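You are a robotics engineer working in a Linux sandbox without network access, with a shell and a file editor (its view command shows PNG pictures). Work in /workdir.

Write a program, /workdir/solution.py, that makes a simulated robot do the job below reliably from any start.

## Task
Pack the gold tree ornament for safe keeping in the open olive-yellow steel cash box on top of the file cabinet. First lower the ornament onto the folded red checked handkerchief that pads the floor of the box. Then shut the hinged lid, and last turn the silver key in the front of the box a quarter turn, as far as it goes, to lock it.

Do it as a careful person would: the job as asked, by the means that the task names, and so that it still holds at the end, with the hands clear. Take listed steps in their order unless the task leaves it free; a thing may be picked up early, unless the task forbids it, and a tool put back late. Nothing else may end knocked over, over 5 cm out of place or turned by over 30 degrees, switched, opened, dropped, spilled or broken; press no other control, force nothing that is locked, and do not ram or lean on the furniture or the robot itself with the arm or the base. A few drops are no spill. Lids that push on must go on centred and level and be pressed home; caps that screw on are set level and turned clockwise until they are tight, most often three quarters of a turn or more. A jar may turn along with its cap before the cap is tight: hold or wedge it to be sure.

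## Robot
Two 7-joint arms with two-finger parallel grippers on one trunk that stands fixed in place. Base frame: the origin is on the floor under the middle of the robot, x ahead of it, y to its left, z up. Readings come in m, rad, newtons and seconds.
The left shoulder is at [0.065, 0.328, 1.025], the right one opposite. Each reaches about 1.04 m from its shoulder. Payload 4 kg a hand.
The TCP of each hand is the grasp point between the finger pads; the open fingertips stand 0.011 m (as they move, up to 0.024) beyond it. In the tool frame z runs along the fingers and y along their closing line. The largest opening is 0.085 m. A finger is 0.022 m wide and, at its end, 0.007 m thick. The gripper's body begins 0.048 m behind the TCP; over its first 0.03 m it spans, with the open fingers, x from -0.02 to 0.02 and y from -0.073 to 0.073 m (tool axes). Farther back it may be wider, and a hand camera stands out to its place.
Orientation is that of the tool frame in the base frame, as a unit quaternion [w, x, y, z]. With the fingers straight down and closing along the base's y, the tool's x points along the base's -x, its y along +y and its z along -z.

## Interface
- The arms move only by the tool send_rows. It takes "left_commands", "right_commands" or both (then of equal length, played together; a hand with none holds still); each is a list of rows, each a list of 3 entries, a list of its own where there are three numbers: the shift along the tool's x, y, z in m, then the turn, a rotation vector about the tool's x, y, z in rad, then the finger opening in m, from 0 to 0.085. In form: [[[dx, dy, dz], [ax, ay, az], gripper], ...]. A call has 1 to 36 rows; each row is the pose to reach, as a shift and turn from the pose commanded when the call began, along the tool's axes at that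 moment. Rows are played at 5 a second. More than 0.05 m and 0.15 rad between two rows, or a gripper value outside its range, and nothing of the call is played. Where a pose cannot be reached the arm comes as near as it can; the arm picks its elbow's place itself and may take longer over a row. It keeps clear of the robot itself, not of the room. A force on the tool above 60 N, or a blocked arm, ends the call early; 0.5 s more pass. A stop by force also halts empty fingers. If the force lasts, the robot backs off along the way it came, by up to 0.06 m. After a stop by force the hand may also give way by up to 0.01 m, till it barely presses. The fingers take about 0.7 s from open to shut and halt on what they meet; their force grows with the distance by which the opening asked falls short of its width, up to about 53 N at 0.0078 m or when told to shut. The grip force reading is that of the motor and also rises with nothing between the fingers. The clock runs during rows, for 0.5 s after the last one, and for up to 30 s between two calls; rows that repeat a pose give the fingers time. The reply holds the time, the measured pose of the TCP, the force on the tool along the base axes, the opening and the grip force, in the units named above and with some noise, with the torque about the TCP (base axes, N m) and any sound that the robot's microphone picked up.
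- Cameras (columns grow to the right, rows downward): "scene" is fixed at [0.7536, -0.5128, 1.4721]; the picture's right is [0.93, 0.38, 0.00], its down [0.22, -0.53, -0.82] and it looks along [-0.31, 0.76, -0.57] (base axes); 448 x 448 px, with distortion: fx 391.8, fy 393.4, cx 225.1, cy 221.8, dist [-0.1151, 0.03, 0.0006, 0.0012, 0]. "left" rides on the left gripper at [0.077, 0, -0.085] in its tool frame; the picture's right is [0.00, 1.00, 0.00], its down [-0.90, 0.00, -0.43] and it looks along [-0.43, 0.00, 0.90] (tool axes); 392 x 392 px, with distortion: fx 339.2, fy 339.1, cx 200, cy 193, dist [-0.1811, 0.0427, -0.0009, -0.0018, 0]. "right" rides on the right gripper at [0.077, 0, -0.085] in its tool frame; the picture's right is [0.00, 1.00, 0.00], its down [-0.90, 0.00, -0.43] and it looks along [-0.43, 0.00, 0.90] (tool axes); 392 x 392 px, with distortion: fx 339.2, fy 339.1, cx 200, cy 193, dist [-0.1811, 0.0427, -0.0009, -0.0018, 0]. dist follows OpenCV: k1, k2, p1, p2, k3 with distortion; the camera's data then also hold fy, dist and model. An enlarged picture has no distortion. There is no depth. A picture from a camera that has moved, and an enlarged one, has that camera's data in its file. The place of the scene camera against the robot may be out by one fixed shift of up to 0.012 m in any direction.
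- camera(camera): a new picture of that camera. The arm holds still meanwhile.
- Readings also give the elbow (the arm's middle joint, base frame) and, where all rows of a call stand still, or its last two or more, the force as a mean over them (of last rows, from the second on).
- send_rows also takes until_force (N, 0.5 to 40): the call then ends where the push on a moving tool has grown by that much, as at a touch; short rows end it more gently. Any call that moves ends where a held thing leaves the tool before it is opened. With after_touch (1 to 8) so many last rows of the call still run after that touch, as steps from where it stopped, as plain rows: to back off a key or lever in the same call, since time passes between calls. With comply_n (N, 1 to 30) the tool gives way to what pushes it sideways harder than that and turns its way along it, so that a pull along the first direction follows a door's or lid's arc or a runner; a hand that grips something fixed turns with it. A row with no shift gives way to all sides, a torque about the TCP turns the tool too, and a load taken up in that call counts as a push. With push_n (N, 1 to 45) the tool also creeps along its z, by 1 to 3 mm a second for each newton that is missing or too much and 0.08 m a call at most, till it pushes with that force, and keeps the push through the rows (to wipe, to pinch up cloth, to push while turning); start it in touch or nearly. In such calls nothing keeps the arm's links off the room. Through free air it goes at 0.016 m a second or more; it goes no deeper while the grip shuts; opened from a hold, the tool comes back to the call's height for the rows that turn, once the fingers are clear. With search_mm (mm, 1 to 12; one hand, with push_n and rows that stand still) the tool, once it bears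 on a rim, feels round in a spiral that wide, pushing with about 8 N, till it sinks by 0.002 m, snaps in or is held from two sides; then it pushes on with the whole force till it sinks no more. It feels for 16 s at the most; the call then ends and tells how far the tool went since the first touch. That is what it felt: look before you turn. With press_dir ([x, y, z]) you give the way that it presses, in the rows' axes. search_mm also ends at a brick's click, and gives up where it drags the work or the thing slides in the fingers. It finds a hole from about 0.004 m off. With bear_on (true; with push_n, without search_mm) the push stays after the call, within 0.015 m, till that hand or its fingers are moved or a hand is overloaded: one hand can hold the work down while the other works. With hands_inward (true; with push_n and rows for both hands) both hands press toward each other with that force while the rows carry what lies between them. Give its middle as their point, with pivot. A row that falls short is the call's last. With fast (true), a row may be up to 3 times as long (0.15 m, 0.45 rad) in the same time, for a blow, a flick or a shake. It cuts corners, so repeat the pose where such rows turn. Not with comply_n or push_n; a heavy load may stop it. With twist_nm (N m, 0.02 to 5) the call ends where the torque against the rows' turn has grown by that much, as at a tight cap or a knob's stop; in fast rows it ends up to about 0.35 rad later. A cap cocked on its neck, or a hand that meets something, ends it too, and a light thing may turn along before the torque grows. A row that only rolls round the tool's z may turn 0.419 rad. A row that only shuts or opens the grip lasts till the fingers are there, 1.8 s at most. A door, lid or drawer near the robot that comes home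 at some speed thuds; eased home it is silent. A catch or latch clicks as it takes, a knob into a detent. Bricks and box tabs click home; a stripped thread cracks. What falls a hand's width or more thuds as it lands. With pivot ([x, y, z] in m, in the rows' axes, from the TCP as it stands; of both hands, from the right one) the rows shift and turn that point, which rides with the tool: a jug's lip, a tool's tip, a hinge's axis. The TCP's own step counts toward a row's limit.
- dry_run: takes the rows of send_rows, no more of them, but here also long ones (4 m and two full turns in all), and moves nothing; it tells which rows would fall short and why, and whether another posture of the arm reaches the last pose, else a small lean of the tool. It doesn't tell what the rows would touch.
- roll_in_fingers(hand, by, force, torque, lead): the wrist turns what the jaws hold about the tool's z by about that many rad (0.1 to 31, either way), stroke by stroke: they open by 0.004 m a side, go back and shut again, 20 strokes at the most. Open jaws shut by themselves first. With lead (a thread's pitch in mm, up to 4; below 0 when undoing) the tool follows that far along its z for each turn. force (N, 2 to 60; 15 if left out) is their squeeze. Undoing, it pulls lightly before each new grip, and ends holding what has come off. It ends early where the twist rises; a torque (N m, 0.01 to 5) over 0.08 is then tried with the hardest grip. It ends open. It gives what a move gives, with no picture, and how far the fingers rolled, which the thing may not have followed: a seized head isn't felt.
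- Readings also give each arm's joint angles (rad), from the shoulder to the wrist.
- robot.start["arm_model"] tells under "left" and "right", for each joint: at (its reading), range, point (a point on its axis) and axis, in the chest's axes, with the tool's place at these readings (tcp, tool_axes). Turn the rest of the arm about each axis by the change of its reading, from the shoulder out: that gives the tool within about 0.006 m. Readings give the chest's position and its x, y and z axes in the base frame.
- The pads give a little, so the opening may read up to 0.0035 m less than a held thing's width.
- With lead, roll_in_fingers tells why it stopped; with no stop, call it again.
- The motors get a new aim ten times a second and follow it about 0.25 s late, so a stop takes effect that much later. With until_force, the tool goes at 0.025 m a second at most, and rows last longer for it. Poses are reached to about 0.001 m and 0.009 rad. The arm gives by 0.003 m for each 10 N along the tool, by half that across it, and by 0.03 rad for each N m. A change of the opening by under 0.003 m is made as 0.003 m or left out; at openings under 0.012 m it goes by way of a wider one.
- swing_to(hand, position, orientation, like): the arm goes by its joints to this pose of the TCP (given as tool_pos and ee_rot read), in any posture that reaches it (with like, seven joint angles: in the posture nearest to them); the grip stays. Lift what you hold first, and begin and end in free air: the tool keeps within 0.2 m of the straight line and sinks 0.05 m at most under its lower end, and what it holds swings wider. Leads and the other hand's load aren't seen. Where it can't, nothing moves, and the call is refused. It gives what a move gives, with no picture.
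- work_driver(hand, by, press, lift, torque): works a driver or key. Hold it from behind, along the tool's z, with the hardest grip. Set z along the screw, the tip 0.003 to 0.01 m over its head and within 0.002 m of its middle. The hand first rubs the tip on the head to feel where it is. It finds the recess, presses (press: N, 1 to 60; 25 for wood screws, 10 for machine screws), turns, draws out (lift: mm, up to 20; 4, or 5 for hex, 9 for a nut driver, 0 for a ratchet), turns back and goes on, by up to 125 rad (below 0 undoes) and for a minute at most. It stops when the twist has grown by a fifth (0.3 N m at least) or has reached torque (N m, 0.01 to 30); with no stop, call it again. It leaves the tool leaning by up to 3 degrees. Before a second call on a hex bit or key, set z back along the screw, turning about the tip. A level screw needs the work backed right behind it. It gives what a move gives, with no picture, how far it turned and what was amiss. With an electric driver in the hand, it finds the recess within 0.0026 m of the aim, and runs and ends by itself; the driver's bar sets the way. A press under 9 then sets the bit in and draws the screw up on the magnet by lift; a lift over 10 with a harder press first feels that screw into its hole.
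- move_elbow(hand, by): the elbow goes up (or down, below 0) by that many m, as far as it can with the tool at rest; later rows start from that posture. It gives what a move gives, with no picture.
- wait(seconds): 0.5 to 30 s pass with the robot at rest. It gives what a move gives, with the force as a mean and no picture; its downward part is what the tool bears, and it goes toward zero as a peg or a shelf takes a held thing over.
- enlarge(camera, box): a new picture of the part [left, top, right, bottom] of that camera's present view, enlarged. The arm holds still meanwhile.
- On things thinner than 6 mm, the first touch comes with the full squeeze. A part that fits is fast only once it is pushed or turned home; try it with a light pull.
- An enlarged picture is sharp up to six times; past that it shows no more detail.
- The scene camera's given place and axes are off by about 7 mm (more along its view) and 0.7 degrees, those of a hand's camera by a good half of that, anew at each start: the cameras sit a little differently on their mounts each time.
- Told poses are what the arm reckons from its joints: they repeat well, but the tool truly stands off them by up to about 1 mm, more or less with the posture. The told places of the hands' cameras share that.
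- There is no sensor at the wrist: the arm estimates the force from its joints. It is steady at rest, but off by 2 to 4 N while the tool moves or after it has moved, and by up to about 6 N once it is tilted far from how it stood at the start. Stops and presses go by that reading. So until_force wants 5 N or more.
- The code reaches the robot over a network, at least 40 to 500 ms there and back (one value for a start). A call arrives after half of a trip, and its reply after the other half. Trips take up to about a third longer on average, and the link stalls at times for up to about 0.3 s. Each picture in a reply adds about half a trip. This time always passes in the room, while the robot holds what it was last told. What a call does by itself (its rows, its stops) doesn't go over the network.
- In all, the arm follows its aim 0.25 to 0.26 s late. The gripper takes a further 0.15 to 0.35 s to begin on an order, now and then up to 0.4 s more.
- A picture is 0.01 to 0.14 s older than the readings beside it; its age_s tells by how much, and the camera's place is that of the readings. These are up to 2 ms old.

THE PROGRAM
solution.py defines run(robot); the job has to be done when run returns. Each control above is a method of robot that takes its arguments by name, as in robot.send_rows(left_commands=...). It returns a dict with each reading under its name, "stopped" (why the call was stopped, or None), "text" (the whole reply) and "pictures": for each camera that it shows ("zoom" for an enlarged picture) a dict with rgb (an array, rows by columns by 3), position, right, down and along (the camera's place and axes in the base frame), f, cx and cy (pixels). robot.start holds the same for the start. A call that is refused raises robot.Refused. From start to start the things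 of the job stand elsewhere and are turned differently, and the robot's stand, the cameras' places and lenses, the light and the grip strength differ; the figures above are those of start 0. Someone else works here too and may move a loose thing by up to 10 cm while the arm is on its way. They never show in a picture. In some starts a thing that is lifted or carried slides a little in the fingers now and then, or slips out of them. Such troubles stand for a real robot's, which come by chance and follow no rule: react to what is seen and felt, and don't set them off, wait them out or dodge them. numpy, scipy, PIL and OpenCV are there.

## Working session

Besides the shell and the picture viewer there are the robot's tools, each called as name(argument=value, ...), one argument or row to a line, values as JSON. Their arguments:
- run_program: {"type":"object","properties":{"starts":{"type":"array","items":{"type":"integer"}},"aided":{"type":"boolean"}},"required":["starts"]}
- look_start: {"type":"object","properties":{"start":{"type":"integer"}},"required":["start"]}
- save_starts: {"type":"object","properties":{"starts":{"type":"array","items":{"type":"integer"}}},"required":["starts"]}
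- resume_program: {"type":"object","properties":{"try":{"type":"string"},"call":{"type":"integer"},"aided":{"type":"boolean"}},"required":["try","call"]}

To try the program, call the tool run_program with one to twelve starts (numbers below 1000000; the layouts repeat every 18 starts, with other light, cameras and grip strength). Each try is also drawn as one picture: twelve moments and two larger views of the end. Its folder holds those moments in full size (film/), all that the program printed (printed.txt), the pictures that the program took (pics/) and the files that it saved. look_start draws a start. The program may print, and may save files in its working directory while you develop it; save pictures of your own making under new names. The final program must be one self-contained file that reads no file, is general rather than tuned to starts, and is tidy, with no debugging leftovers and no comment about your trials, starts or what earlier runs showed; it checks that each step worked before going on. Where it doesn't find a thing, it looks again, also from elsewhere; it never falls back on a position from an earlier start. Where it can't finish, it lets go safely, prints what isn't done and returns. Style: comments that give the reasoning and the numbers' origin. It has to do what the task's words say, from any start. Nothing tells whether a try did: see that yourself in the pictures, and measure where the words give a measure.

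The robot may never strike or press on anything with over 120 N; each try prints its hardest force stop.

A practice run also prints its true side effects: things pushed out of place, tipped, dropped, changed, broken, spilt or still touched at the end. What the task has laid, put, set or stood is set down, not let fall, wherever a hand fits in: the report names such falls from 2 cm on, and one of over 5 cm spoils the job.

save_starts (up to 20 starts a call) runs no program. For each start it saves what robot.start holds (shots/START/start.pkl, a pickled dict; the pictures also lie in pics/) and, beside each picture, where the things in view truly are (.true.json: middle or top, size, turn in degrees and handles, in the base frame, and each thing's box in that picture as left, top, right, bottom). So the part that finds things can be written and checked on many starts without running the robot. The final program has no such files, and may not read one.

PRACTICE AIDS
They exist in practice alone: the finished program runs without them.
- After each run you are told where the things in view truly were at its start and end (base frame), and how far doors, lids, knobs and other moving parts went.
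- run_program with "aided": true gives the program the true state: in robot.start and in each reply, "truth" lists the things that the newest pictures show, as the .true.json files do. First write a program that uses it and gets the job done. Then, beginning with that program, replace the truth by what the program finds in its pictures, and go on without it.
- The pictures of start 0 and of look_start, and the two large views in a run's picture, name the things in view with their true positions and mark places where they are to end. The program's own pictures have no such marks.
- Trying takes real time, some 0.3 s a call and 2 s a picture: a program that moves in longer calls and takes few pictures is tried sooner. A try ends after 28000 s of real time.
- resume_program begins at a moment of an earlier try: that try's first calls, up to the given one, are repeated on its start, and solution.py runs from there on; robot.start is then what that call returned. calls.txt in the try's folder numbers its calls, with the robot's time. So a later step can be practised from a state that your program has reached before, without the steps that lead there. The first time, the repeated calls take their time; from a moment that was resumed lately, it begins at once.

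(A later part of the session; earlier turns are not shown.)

View /workdir/dev/m.png

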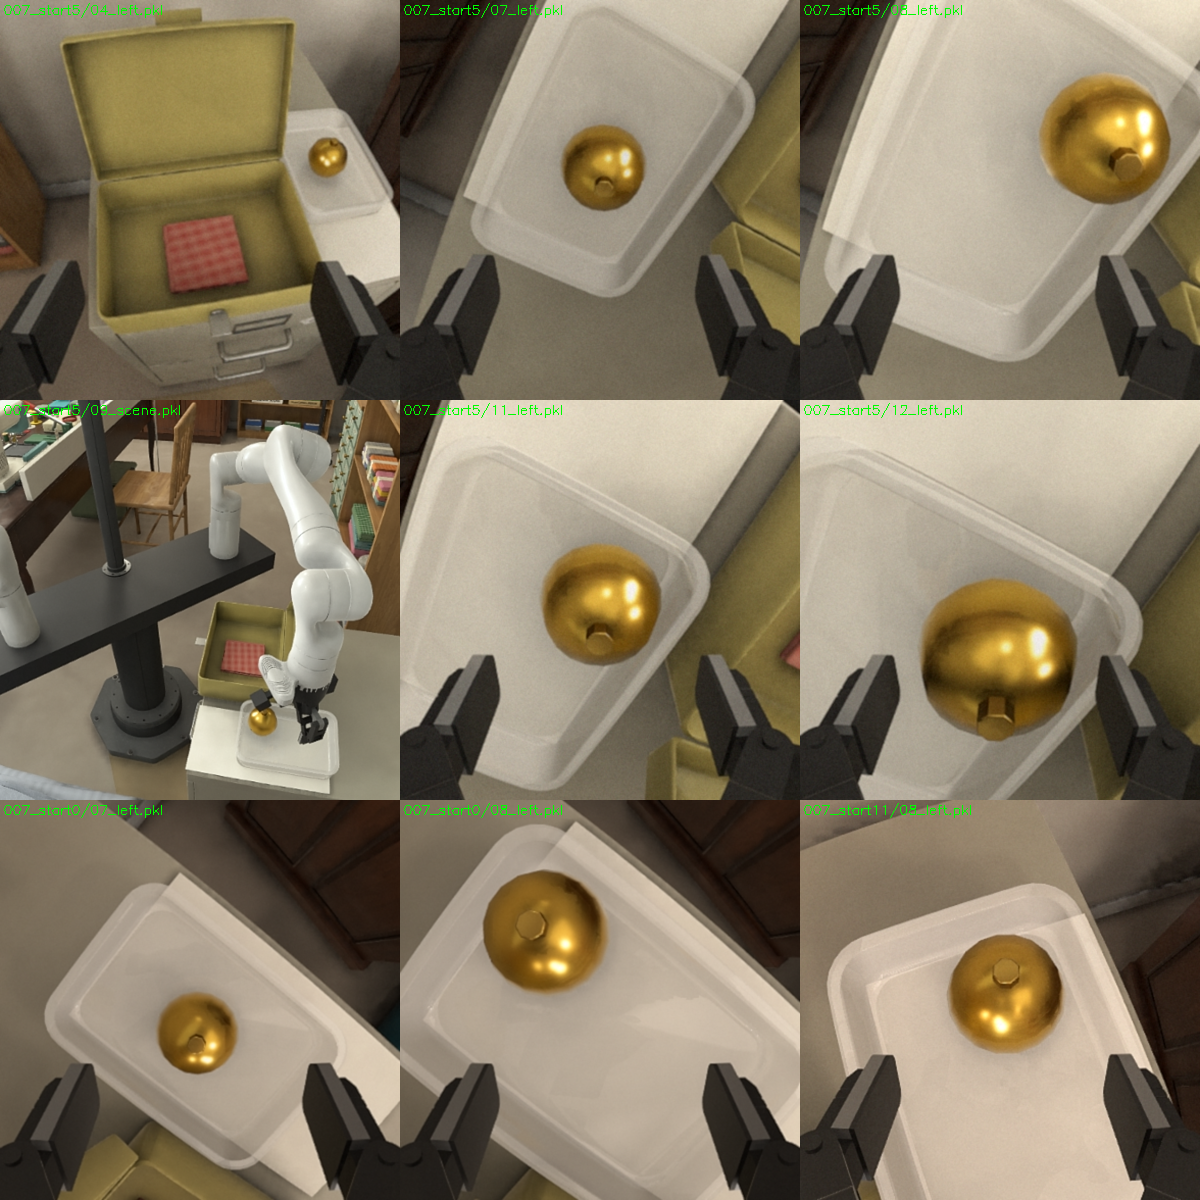

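```bash
cd /workdir; ls; ls dev runs; cat src/a_geometry.py; cat src/b_vision.py
```

```text
dev
pics
runs
shots
solution.py
src
start0
dev:
base.py
build.sh
fit0.py
grid.py
hook.py
kin.py
lib.py
m.png
m002.npy
mont.py
ortho.py
ov_left_0.png
ov_left_1.png
ov_right_0.png
ov_right_1.png
ov_scene_0.png
ov_scene_1.png
overview.py
t1.py
t2.py
t3.py
t4.py
t5.py
t6.py
viz.py

runs:
002_start0
003_start10
004_start10
005_start0
006_start0
007_start0
007_start11
007_start5
"""Pack the gold ornament in the cash box, shut the lid and lock it with the key.

A model of the box is fitted to its olive outline in the pictures; the lid's tab, the key
and all obstacles follow from that pose. Each step picks the hand and the lean of the tool
that leave the most room, looks again from close by, acts, and checks the outcome.
Units are metres, radians and newtons.
"""
from dataclasses import dataclass, replace

import cv2
import numpy as np
from scipy.ndimage import gaussian_filter1d, map_coordinates
from scipy.spatial.transform import Rotation

X, Y, Z = np.eye(3)
DEG = np.pi / 180

# Sizes of the things, measured on them. Box axes: origin in the middle of its underside,
# x from the key to the hinge, y to the left as seen from the key, z up.
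HALF_DEPTH, HALF_WIDTH, RIM = 0.090, 0.125, 0.070
CORNER, BEVEL, WALL = 0.010, 0.003, 0.003
HINGE = np.array([HALF_DEPTH, 0.0, RIM])
# Lid axes: origin on the hinge, the same as the box's axes when the lid is shut.
LID_LENGTH, LID_HEIGHT = 0.180, 0.024
TAB_END, TAB_HEIGHT, TAB_WIDTH, TAB_THICK = 0.197, 0.021, 0.050, 0.004
LID_OPEN = 105 * DEG
# The key's bow is a flat plate that stands out of the front, along the key's axis.
KEY_HEIGHT, BOW_ROOT, BOW_END, BOW_WIDTH, BOW_THICK = 0.045, -0.094, -0.118, 0.022, 0.003
ROSETTE_RADIUS = 0.009
CLOTH_TOP = 0.013                        # top of the handkerchief over the box's underside
BALL_RADIUS, BALL_FOOT = 0.031, 0.029    # the ornament is a little flattened
TRAY_RIM = 0.044                         # rim of the tray, on its pad, over the cabinet top

# The gripper, from the robot's data sheet.
WIDEST, FINGER_WIDTH = 0.085, 0.022
CAMERA_AT = np.array([0.077, 0.0, -0.085])
CAMERA_PITCH = np.arcsin(0.43)           # the hand camera looks this far in toward the fingers


class Trouble(Exception):
    """A step can't be finished; the text says why."""


def unit(v):
    return v / np.linalg.norm(v)


def turn(vector):
    """Rotation matrix of a rotation vector."""
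    return cv2.Rodrigues(np.asarray(vector, float))[0]


def turn_of(matrix):
    """Rotation vector of a rotation matrix."""
    return Rotation.from_matrix(matrix).as_rotvec()


def heading(v):
    return np.arctan2(v[1], v[0])


def wrap(angle):
    return (angle + np.pi) % (2 * np.pi) - np.pi


def leaning(azimuth, tilt):
    """Tool axes pointing toward `azimuth`, `tilt` off straight down, with the jaws closing
    level and the camera on top, where it is clear of rims and of the cabinet."""
    return turn(azimuth * Z) @ turn(-tilt * Y) @ np.diag([1.0, -1.0, -1.0])


def fingertip(opening):
    """How far the fingertips stand beyond the TCP. They swing on 57 mm links, from
    0.024 m when shut back to 0.011 m when wide open."""
    return 0.024 - 0.057 + np.sqrt(0.057 ** 2 - max(opening / 2 - 0.006, 0.0) ** 2)


def rounded_outline(inset, height):
    """Points round the box's plan, `inset` inside its walls."""
    angle = (np.arange(4)[:, None] * 90 + np.linspace(0, 90, 5)) * DEG
    x = np.array([[1], [-1], [-1], [1]]) * (HALF_DEPTH - CORNER) + (CORNER - inset) * np.cos(angle)
    y = np.array([[1], [1], [-1], [-1]]) * (HALF_WIDTH - CORNER) + (CORNER - inset) * np.sin(angle)
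    return np.column_stack([x.ravel(), y.ravel(), np.full(x.size, height)])


def corners(low, high):
    return np.array(np.meshgrid(*zip(low, high))).reshape(3, -1).T


BODY_POINTS = np.vstack([rounded_outline(BEVEL, 0), rounded_outline(0, BEVEL),
                         rounded_outline(0, RIM)])
LID_POINTS = np.vstack([rounded_outline(0, 0.001), rounded_outline(0, LID_HEIGHT - BEVEL),
                        rounded_outline(BEVEL, LID_HEIGHT)]) - HALF_DEPTH * X
TAB_LOW = (-TAB_END, -TAB_WIDTH / 2, TAB_HEIGHT - TAB_THICK / 2)
TAB_HIGH = (-LID_LENGTH, TAB_WIDTH / 2, TAB_HEIGHT + TAB_THICK / 2)
TAB_POINTS = corners(TAB_LOW, TAB_HIGH)


@dataclass(frozen=True)
class Box:
    """Where the cash box stands, and how far its lid is open."""
    x: float
    y: float
    z: float
    yaw: float
    lid: float

    @property
    def numbers(self):
        return np.array([self.x, self.y, self.z, self.yaw, self.lid])

    @property
    def origin(self):
        return np.array([self.x, self.y, self.z])

    @property
    def axes(self):
        return turn(self.yaw * Z)

    @property
    def lid_axes(self):
        return self.axes @ turn(self.lid * Y)

    def at(self, points):
        """From box axes to the base frame."""
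        return np.asarray(points) @ self.axes.T + self.origin

    def on_lid(self, points):
        """From lid axes to the base frame."""
        return np.asarray(points) @ self.lid_axes.T + self.at(HINGE)

    def local(self, points):
        """From the base frame to box axes."""
        return (points - self.origin) @ self.axes

    def parts(self):
        """Body, lid and tab, each as the corners of a convex solid."""
        return [self.at(BODY_POINTS), self.on_lid(LID_POINTS), self.on_lid(TAB_POINTS)]

    def distance(self, points):
        """Distance of each point from the box, its lid and key, and the cabinet top."""
        def block(p, low, high):
            gap = np.maximum(np.subtract(low, p), np.subtract(p, high))
            return np.linalg.norm(np.maximum(gap, 0), axis=1) + np.minimum(gap.max(axis=1), 0)

        d, w, bow = HALF_DEPTH, HALF_WIDTH, BOW_WIDTH / 2
        p = self.local(points)
        mirrored = np.column_stack([np.abs(p[:, :2]), p[:, 2]])
        q = (points - self.at(HINGE)) @ self.lid_axes
        return np.min([
            p[:, 2],
            block(mirrored, (d - WALL, -w, 0), (d, w, RIM)),
            block(mirrored, (-d, w - WALL, 0), (d, w, RIM)),
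            block(p, (BOW_END, -bow, KEY_HEIGHT - bow), (-d, bow, KEY_HEIGHT + bow)),
            block(q, (-LID_LENGTH, -w, 0), (0, w, LID_HEIGHT)),
            block(q, TAB_LOW, TAB_HIGH),
            block(q, (-0.10, -0.07, 0), (-0.08, 0.07, 0.06)),    # the carrying handle
        ], axis=0)


class View:
    """One picture, its camera, and the colour measures that tell the things apart.

    `mount` is the camera's error against its told pose (shift and turn in its own axes).
    It is shared by all views of that camera and improves as the box is fitted.
    """

    def __init__(self, camera, picture, mount, tool=None):
        self.camera, self.mount, self.tool = camera, mount, tool
        self.told_position = np.array(picture["position"], float)
        self.told_axes = Rotation.from_matrix(
            np.column_stack([picture[k] for k in ("right", "down", "along")])).as_matrix()
        self.focal = np.array([picture["f"], picture.get("fy", picture["f"])])
        self.centre = np.array([picture["cx"], picture["cy"]])
        self.dist = np.array(picture.get("dist", np.zeros(5)), float)
        rgb = cv2.GaussianBlur(picture["rgb"].astype(np.float32), (0, 0), 0.7) + 4
        red, self.bright, self.blue = np.moveaxis(rgb, 2, 0)
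        # Colour ratios don't change with the brightness of the light. As (redness,
        # yellowness): box (0.12, 0.5), cabinet (0.1, 0.17), cloth (0.55, 0.16),
        # wood (0.5, 0.7), gold (0.28, 1.0); a colour cast shifts both by up to 0.06.
        self.redness = np.log(red / self.bright)
        self.yellowness = np.log(self.bright / self.blue)
        # This mix is 0.35 on the box's paint and under 0.15 on the cabinet and on wood.
        self.olive = (1.6 * self.bright - 0.6 * red - self.blue) / (self.bright + 4)

    def pose(self, mount=None):
        mount = self.mount if mount is None else mount
        return self.told_position + self.told_axes @ mount[:3], self.told_axes @ turn(mount[3:])

    def in_camera(self, points, mount=None):
        position, axes = self.pose(mount)
        return (np.atleast_2d(points) - position) @ axes

    def pixels(self, flat):
        """Pixels of pinhole coordinates (OpenCV's lens model)."""
        x, y = flat[..., 0], flat[..., 1]
        k1, k2, p1, p2, k3 = self.dist
        r2 = x * x + y * y
        k = 1 + r2 * (k1 + r2 * (k2 + r2 * k3))
        bent = np.stack([x * k + 2 * p1 * x * y + p2 * (r2 + 2 * x * x),
                         y * k + 2 * p2 * x * y + p1 * (r2 + 2 * y * y)], axis=-1)
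        return bent * self.focal + self.centre

    def flat(self, points, mount=None):
        """Pinhole coordinates of points in the base frame."""
        p = self.in_camera(points, mount)
        return p[:, :2] / np.maximum(p[:, 2:], 0.01)

    def project(self, points, mount=None):
        return self.pixels(self.flat(points, mount))

    def rays(self, pixels):
        """Unit directions, in the base frame, of these pixels."""
        bent = (np.atleast_2d(pixels) - self.centre) / self.focal
        flat = cv2.undistortPointsIter(bent[:, None], np.eye(3), self.dist, None, None,
                                       (cv2.TERM_CRITERIA_COUNT, 20, 0))[:, 0]
        rays = np.column_stack([flat, np.ones(len(flat))]) @ self.pose()[1].T
        return rays / np.linalg.norm(rays, axis=1, keepdims=True)

    def on_level(self, pixels, height):
        """Where the rays of these pixels meet a level plane."""
        position, rays = self.pose()[0], self.rays(pixels)
        return position + rays * (height - position[2]) / rays[:, 2:]

    def paint(self):
        """Mask of the box's olive paint."""
        return ((self.olive > 0.23) & (self.redness < 0.27) & (self.redness > -0.05)
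                & (self.yellowness < 0.8) & (self.bright > 35))


def sample(image, pixels):
    """The image's values at these pixels; NaN outside it."""
    return map_coordinates(image, [pixels[..., 1], pixels[..., 0]], order=1, cval=np.nan)


def steepest_fall(image, starts, normals, reach):
    """Search `reach` pixels both ways along each normal for the image's steepest fall.
    Returns the pixels of the edges and which of them are true peaks of the slope."""
    steps = np.arange(-reach - 3, reach + 3.1, 0.5)
    profile = sample(image, starts[:, None] + steps[:, None] * normals[:, None])
    fall = np.nan_to_num(-gaussian_filter1d(profile, 2, axis=1, order=1), nan=-1e3)
    rows, best = np.arange(len(starts)), fall[:, 6:-6].argmax(axis=1) + 6
    before, peak, after = (fall[rows, best + k] for k in (-1, 0, 1))
    found = (peak >= np.maximum(before, after)) & (np.minimum(before, after) > -1e3)
    between = np.clip(0.5 * (before - after) / (before - 2 * peak + after - 1e-9), -1, 1)
    return starts + (steps[best] + 0.5 * between)[:, None] * normals, found


def blobs(mask, smallest):
    """The mask's connected patches, largest first."""
    mask = cv2.morphologyEx(mask.astype(np.uint8), cv2.MORPH_OPEN, np.ones((3, 3), np.uint8))
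    _, labels, stats, _ = cv2.connectedComponentsWithStats(mask)
    areas = stats[1:, cv2.CC_STAT_AREA]
    return [labels == k + 1 for k in np.argsort(-areas)[:6] if areas[k] >= smallest]


def pixels_of(mask):
    return np.argwhere(mask)[:, ::-1].astype(float)


def outline_weights(view, box):
    """Points every 4 pixels along the model's outline, as weights on its corners, and the
    same for a step along the outline."""
    parts = [(view.flat(p) * view.focal[0]).astype(np.float32) for p in box.parts()]
    hulls = [cv2.convexHull(p, returnPoints=False)[:, 0] for p in parts]
    first = np.cumsum([0] + [len(p) for p in parts])
    one = np.eye(first[-1])
    points, steps = [], []
    for k, (part, hull) in enumerate(zip(parts, hulls)):
        others = [parts[j][hulls[j]] for j in range(len(parts)) if j != k]
        for a, b in zip(hull, np.roll(hull, -1)):
            count = min(int(np.linalg.norm(part[a] - part[b]) / 4 + 0.7), 150)
            for t in (np.arange(count) + 0.5) / max(count, 1):
                weights = (1 - t) * one[first[k] + a] + t * one[first[k] + b]
                points.append(weights)
                steps.append((one[first[k] + b] - one[first[k] + a], others))
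    points = np.reshape(points, (-1, len(one)))
    flat = view.flat(points @ np.vstack(box.parts()))
    shown = [i for i, p in enumerate(flat) if p @ p < 0.9 and all(
        cv2.pointPolygonTest(other, tuple(p * view.focal[0]), True) < -3 for other in steps[i][1])]
    return points[shown], np.reshape([steps[i][0] for i in shown], (-1, len(one)))


def outline_edges(view, box, reach):
    """Match the model's outline to the edge of the paint. Returns the weights, edge pixels
    and normals of the matches, and how many outline points were open to view."""
    weights, steps = outline_weights(view, box)
    model = np.vstack(box.parts())
    starts = view.project(weights @ model)
    along = view.project((weights + 0.01 * steps) @ model) - starts
    normals = along[:, ::-1] * [1, -1] / np.linalg.norm(along, axis=1, keepdims=True)
    edges, found = steepest_fall(view.olive, starts, normals, reach)
    inside, outside = (sample(view.olive, edges + k * normals) for k in (-3, 3))
    found &= (inside > 0.22) & (inside - outside > 0.12)
    # Where the picture is dark, the black gripper may hide the outline.
    open_to_view = np.sum(sample(view.bright, starts - 3 * normals) > 70)
    return weights[found], edges[found], normals[found], open_to_view


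def pad_edges(view, reach):
    """Match the end and the far side of each finger pad, which stand dark against the
    background. Their places on the tool are known, so they tie the camera to the TCP.
    Returns points in the base frame, edge pixels and normals."""
    position, axes, opening = view.tool
    t = np.linspace(0.15, 0.85, 8)[:, None]
    points, steps, inward = [], [], []
    for side in (-1, 1):
        corner = np.array([-FINGER_WIDTH / 2, side * opening / 2, fingertip(opening)])
        for edge, other in ((FINGER_WIDTH * X, -Z), (-0.03 * Z, X)):
            points += list(corner + t * edge)
            steps += [0.01 * edge] * len(t)
            inward += [0.001 * other] * len(t)
    points = np.array(points) @ axes.T + position
    starts = view.project(points)
    along, inward = (view.project(points + np.array(d) @ axes.T) - starts for d in (steps, inward))
    normals = along[:, ::-1] * [1, -1] / np.linalg.norm(along, axis=1, keepdims=True)
    normals *= -np.sign(np.sum(normals * inward, axis=1, keepdims=True))
    edges, found = steepest_fall(-view.bright, starts, normals, reach)
    inside, outside = (sample(view.bright, edges + k * normals) for k in (-3, 3))
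    found &= (inside < 90) & (outside > 1.5 * inside)
    return points[found], edges[found], normals[found]


def fit_box(views, box, spread, reaches, free_mounts=False, pads=False):
    """Fit the box to its outline in the views. `spread` is how far each of its numbers may
    be off. With `free_mounts` the cameras' mounts are fitted too, with `pads` also to the
    fingers. Returns the box and each view's share of outline within 1.5 pixels of an edge."""
    mounts = {v.camera: v.mount for v in views} if free_mounts else {}
    slot = {name: slice(5 + 6 * i, 11 + 6 * i) for i, name in enumerate(mounts)}
    expected = np.concatenate([box.numbers, np.zeros(6 * len(mounts))])
    # By the data sheet the scene camera is off by about 10 mm and 0.7 degrees, and a
    # hand's camera by 4 mm and 0.4 degrees.
    spreads = np.concatenate([spread] + [
        np.repeat([0.010, 0.7 * DEG] if name == "scene" else [0.004, 0.4 * DEG], 3)
        for name in mounts])
    state = np.concatenate([box.numbers, *mounts.values()])

    def miss(state, view, points, edges, normals):
        mount = state[slot[view.camera]] if mounts else None
        return np.sum((view.project(points, mount) - edges) * normals, axis=1)

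    def misses(state):
        model = np.vstack(Box(*state[:5]).parts())
        return ([miss(state, v, m[0] @ model, m[1], m[2]) for v, m in zip(views, outlines)]
                + [miss(state, v, *m) for v, m in fingers])

    for reach in reaches:
        outlines = [outline_edges(v, Box(*state[:5]), reach) for v in views]
        fingers = [(v, pad_edges(v, 2 * reach)) for v in views if pads and v.tool]
        for _ in range(4):
            # Gauss-Newton steps that play down stray edges. Neighbouring edge points err
            # together, so each one counts as if it were good to 2 pixels only.
            now = np.concatenate(misses(state))
            slopes = np.column_stack([(np.concatenate(misses(state + 1e-3 * d)) - now) / 1e-3
                                      for d in np.diag(spreads)])
            weighted = slopes.T / (1 + (now / (reach / 4)) ** 2) / 2.0 ** 2
            state = state - spreads * np.linalg.solve(
                weighted @ slopes + np.eye(len(state)),
                weighted @ now + (state - expected) / spreads)
        for name, mount in mounts.items():
            mount[:] = state[slot[name]]
    shares = [np.sum(np.abs(miss) < 1.5) / max(outline[3], 60)
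              for miss, outline in zip(misses(state), outlines)]
    return Box(*state[:5]), shares


def search_box(views, known=None):
    """Rough pose of the box, from how well its silhouette covers the paint in all views.
    A `known` box gives the height and the lid's angle. Returns the box and the overlap."""
    size, scale = 112, 70.0     # small pinhole pictures that hold each camera's whole field
    grid = (np.stack(np.meshgrid(range(size), range(size)), axis=-1) - size / 2) / scale
    seen, centres = [], []
    for view in views:
        patches = blobs(view.paint(), 400)
        if patches:
            pixels = view.pixels(grid)
            paint = sample(np.any(patches, axis=0).astype(float), pixels) > 0.5
            seen.append((view, paint, (sample(view.bright, pixels) > 70) & ~paint))
            centres.append((view, pixels_of(patches[0]).mean(axis=0)))
    if len(seen) < (1 if known else 2):
        return None, 0.0

    def overlap(numbers):
        parts, both, either = Box(*numbers).parts(), 0, 1
        for view, paint, other in seen:
            shape = np.zeros((size, size), np.uint8)
            for part in parts[:2]:
                flat = np.clip(view.flat(part), -20, 20) * scale + size / 2
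                cv2.fillConvexPoly(shape, cv2.convexHull(np.int32(flat * 16)), 1, shift=4)
            both += np.count_nonzero(paint & (shape > 0))
            either += np.count_nonzero(paint | (other & (shape > 0)))
        return both / either

    def climb(numbers, strides):
        moves = np.diag([1, 1, 0 if known else 1, 6, 0 if known else 4])   # m and rad alike
        moves = [sign * m for m in moves if m.any() for sign in (1, -1)]
        best = overlap(numbers)
        for stride in strides:
            for _ in range(25):
                before = best
                for move in moves:
                    score = overlap(numbers + stride * move)
                    if score > best:
                        best, numbers = score, numbers + stride * move
                if best == before:
                    break
        return best, numbers

    if known:
        middle = np.mean([view.on_level(c, known.z + RIM)[0] for view, c in centres], axis=0)
    else:   # the point nearest to the rays through the middle of the paint
        across = [np.eye(3) - np.outer(*view.rays(c)[[0, 0]]) for view, c in centres]
        middle = np.linalg.lstsq(sum(across), sum(
            a @ view.pose()[0] for a, (view, _) in zip(across, centres)), rcond=None)[0]
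    lid = known.lid if known else LID_OPEN
    tries = [climb(np.array([middle[0], middle[1], middle[2] - RIM, yaw, lid]), (0.04, 0.02))
             for yaw in np.arange(-180, 180, 30) * DEG]
    tries = [climb(numbers, (0.01, 0.005, 0.0025))
             for _, numbers in sorted(tries, key=lambda t: -t[0])[:3]]
    score, numbers = max(tries, key=lambda t: t[0])
    box = Box(*numbers)
    # A shut box looks nearly the same from behind: keep the front where it was.
    if known and abs(wrap(box.yaw - known.yaw)) > 90 * DEG:
        box = replace(box, yaw=wrap(box.yaw + np.pi))
    return box, score


def find_ornament(view, box):
    """The ornament's middle, from the cone of rays that graze it, or None."""
    gold = (view.yellowness > 0.75) & (view.yellowness - view.redness > 0.55) & (view.redness > 0.1)
    gold = cv2.morphologyEx(gold.astype(np.uint8), cv2.MORPH_CLOSE, np.ones((5, 5), np.uint8))
    position = view.pose()[0]
    angles = np.arange(0, 360, 4) * DEG
    outward = np.column_stack([np.cos(angles), np.sin(angles)])
    for patch in blobs(gold, 80):
        centre, radius = cv2.minEnclosingCircle(pixels_of(patch).astype(np.float32))
        starts = centre + radius * outward
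        for reach in (3 + int(radius / 8), 3):
            # Gold reflects hardly any blue, whatever it mirrors, so blue shows its edge best.
            edges, found = steepest_fall(-view.blue, starts, outward, reach)
            inside, outside = (sample(view.yellowness, edges + k * outward) for k in (-3, 3))
            found &= (inside > 0.65) & (inside - outside > 0.15)
            if found.sum() < 25:
                break
            # Rays that graze a ball all have the same product with its direction.
            rays, weights = view.rays(edges[found]), np.ones(found.sum())
            for _ in range(8):
                axis = np.linalg.lstsq(rays * weights[:, None], weights, rcond=None)[0]
                cone = np.arccos(min(1 / np.linalg.norm(axis), 0.99999))
                off = (np.arccos(np.minimum(rays @ unit(axis), 1)) - cone) * view.focal[0]
                weights = 1 / np.sqrt(1 + (off / (0.5 + radius / 80)) ** 2)
            axis = unit(axis)
            around = view.rays(starts)
            around -= np.outer(around @ axis, axis)
            around /= np.linalg.norm(around, axis=1, keepdims=True)
            starts = view.project(position + np.cos(cone) * axis + np.sin(cone) * around)
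        else:
            # Seen from the side, the flattened ornament looks a little smaller.
            upright = np.hypot(BALL_RADIUS * axis[2], BALL_FOOT * np.hypot(*axis[:2]))
            middle = position + axis * (BALL_RADIUS + upright) / 2 / np.sin(cone)
            is_round = np.sum(np.abs(off) < 1 + radius / 30) >= 30
            slack = 0.1 * np.linalg.norm(middle - position)   # range by size is the weak part
            if is_round and -slack < middle[2] - box.z - BALL_FOOT < 0.13 + slack:
                return middle
    return None


def find_cloth(view, box):
    """The middle of the handkerchief's top in box axes, or None unless all of it shows."""
    red = (view.redness > 0.33) & (view.redness - view.yellowness > 0.12)
    for patch in blobs(red, 200):
        points = box.local(view.on_level(pixels_of(patch), box.z + CLOTH_TOP))
        middle, sides, _ = cv2.minAreaRect(points[:, :2].astype(np.float32))
        if abs(middle[0]) < HALF_DEPTH and abs(middle[1]) < HALF_WIDTH and min(sides) > 0.085:
            return np.array([*middle, CLOTH_TOP])
    return None
```

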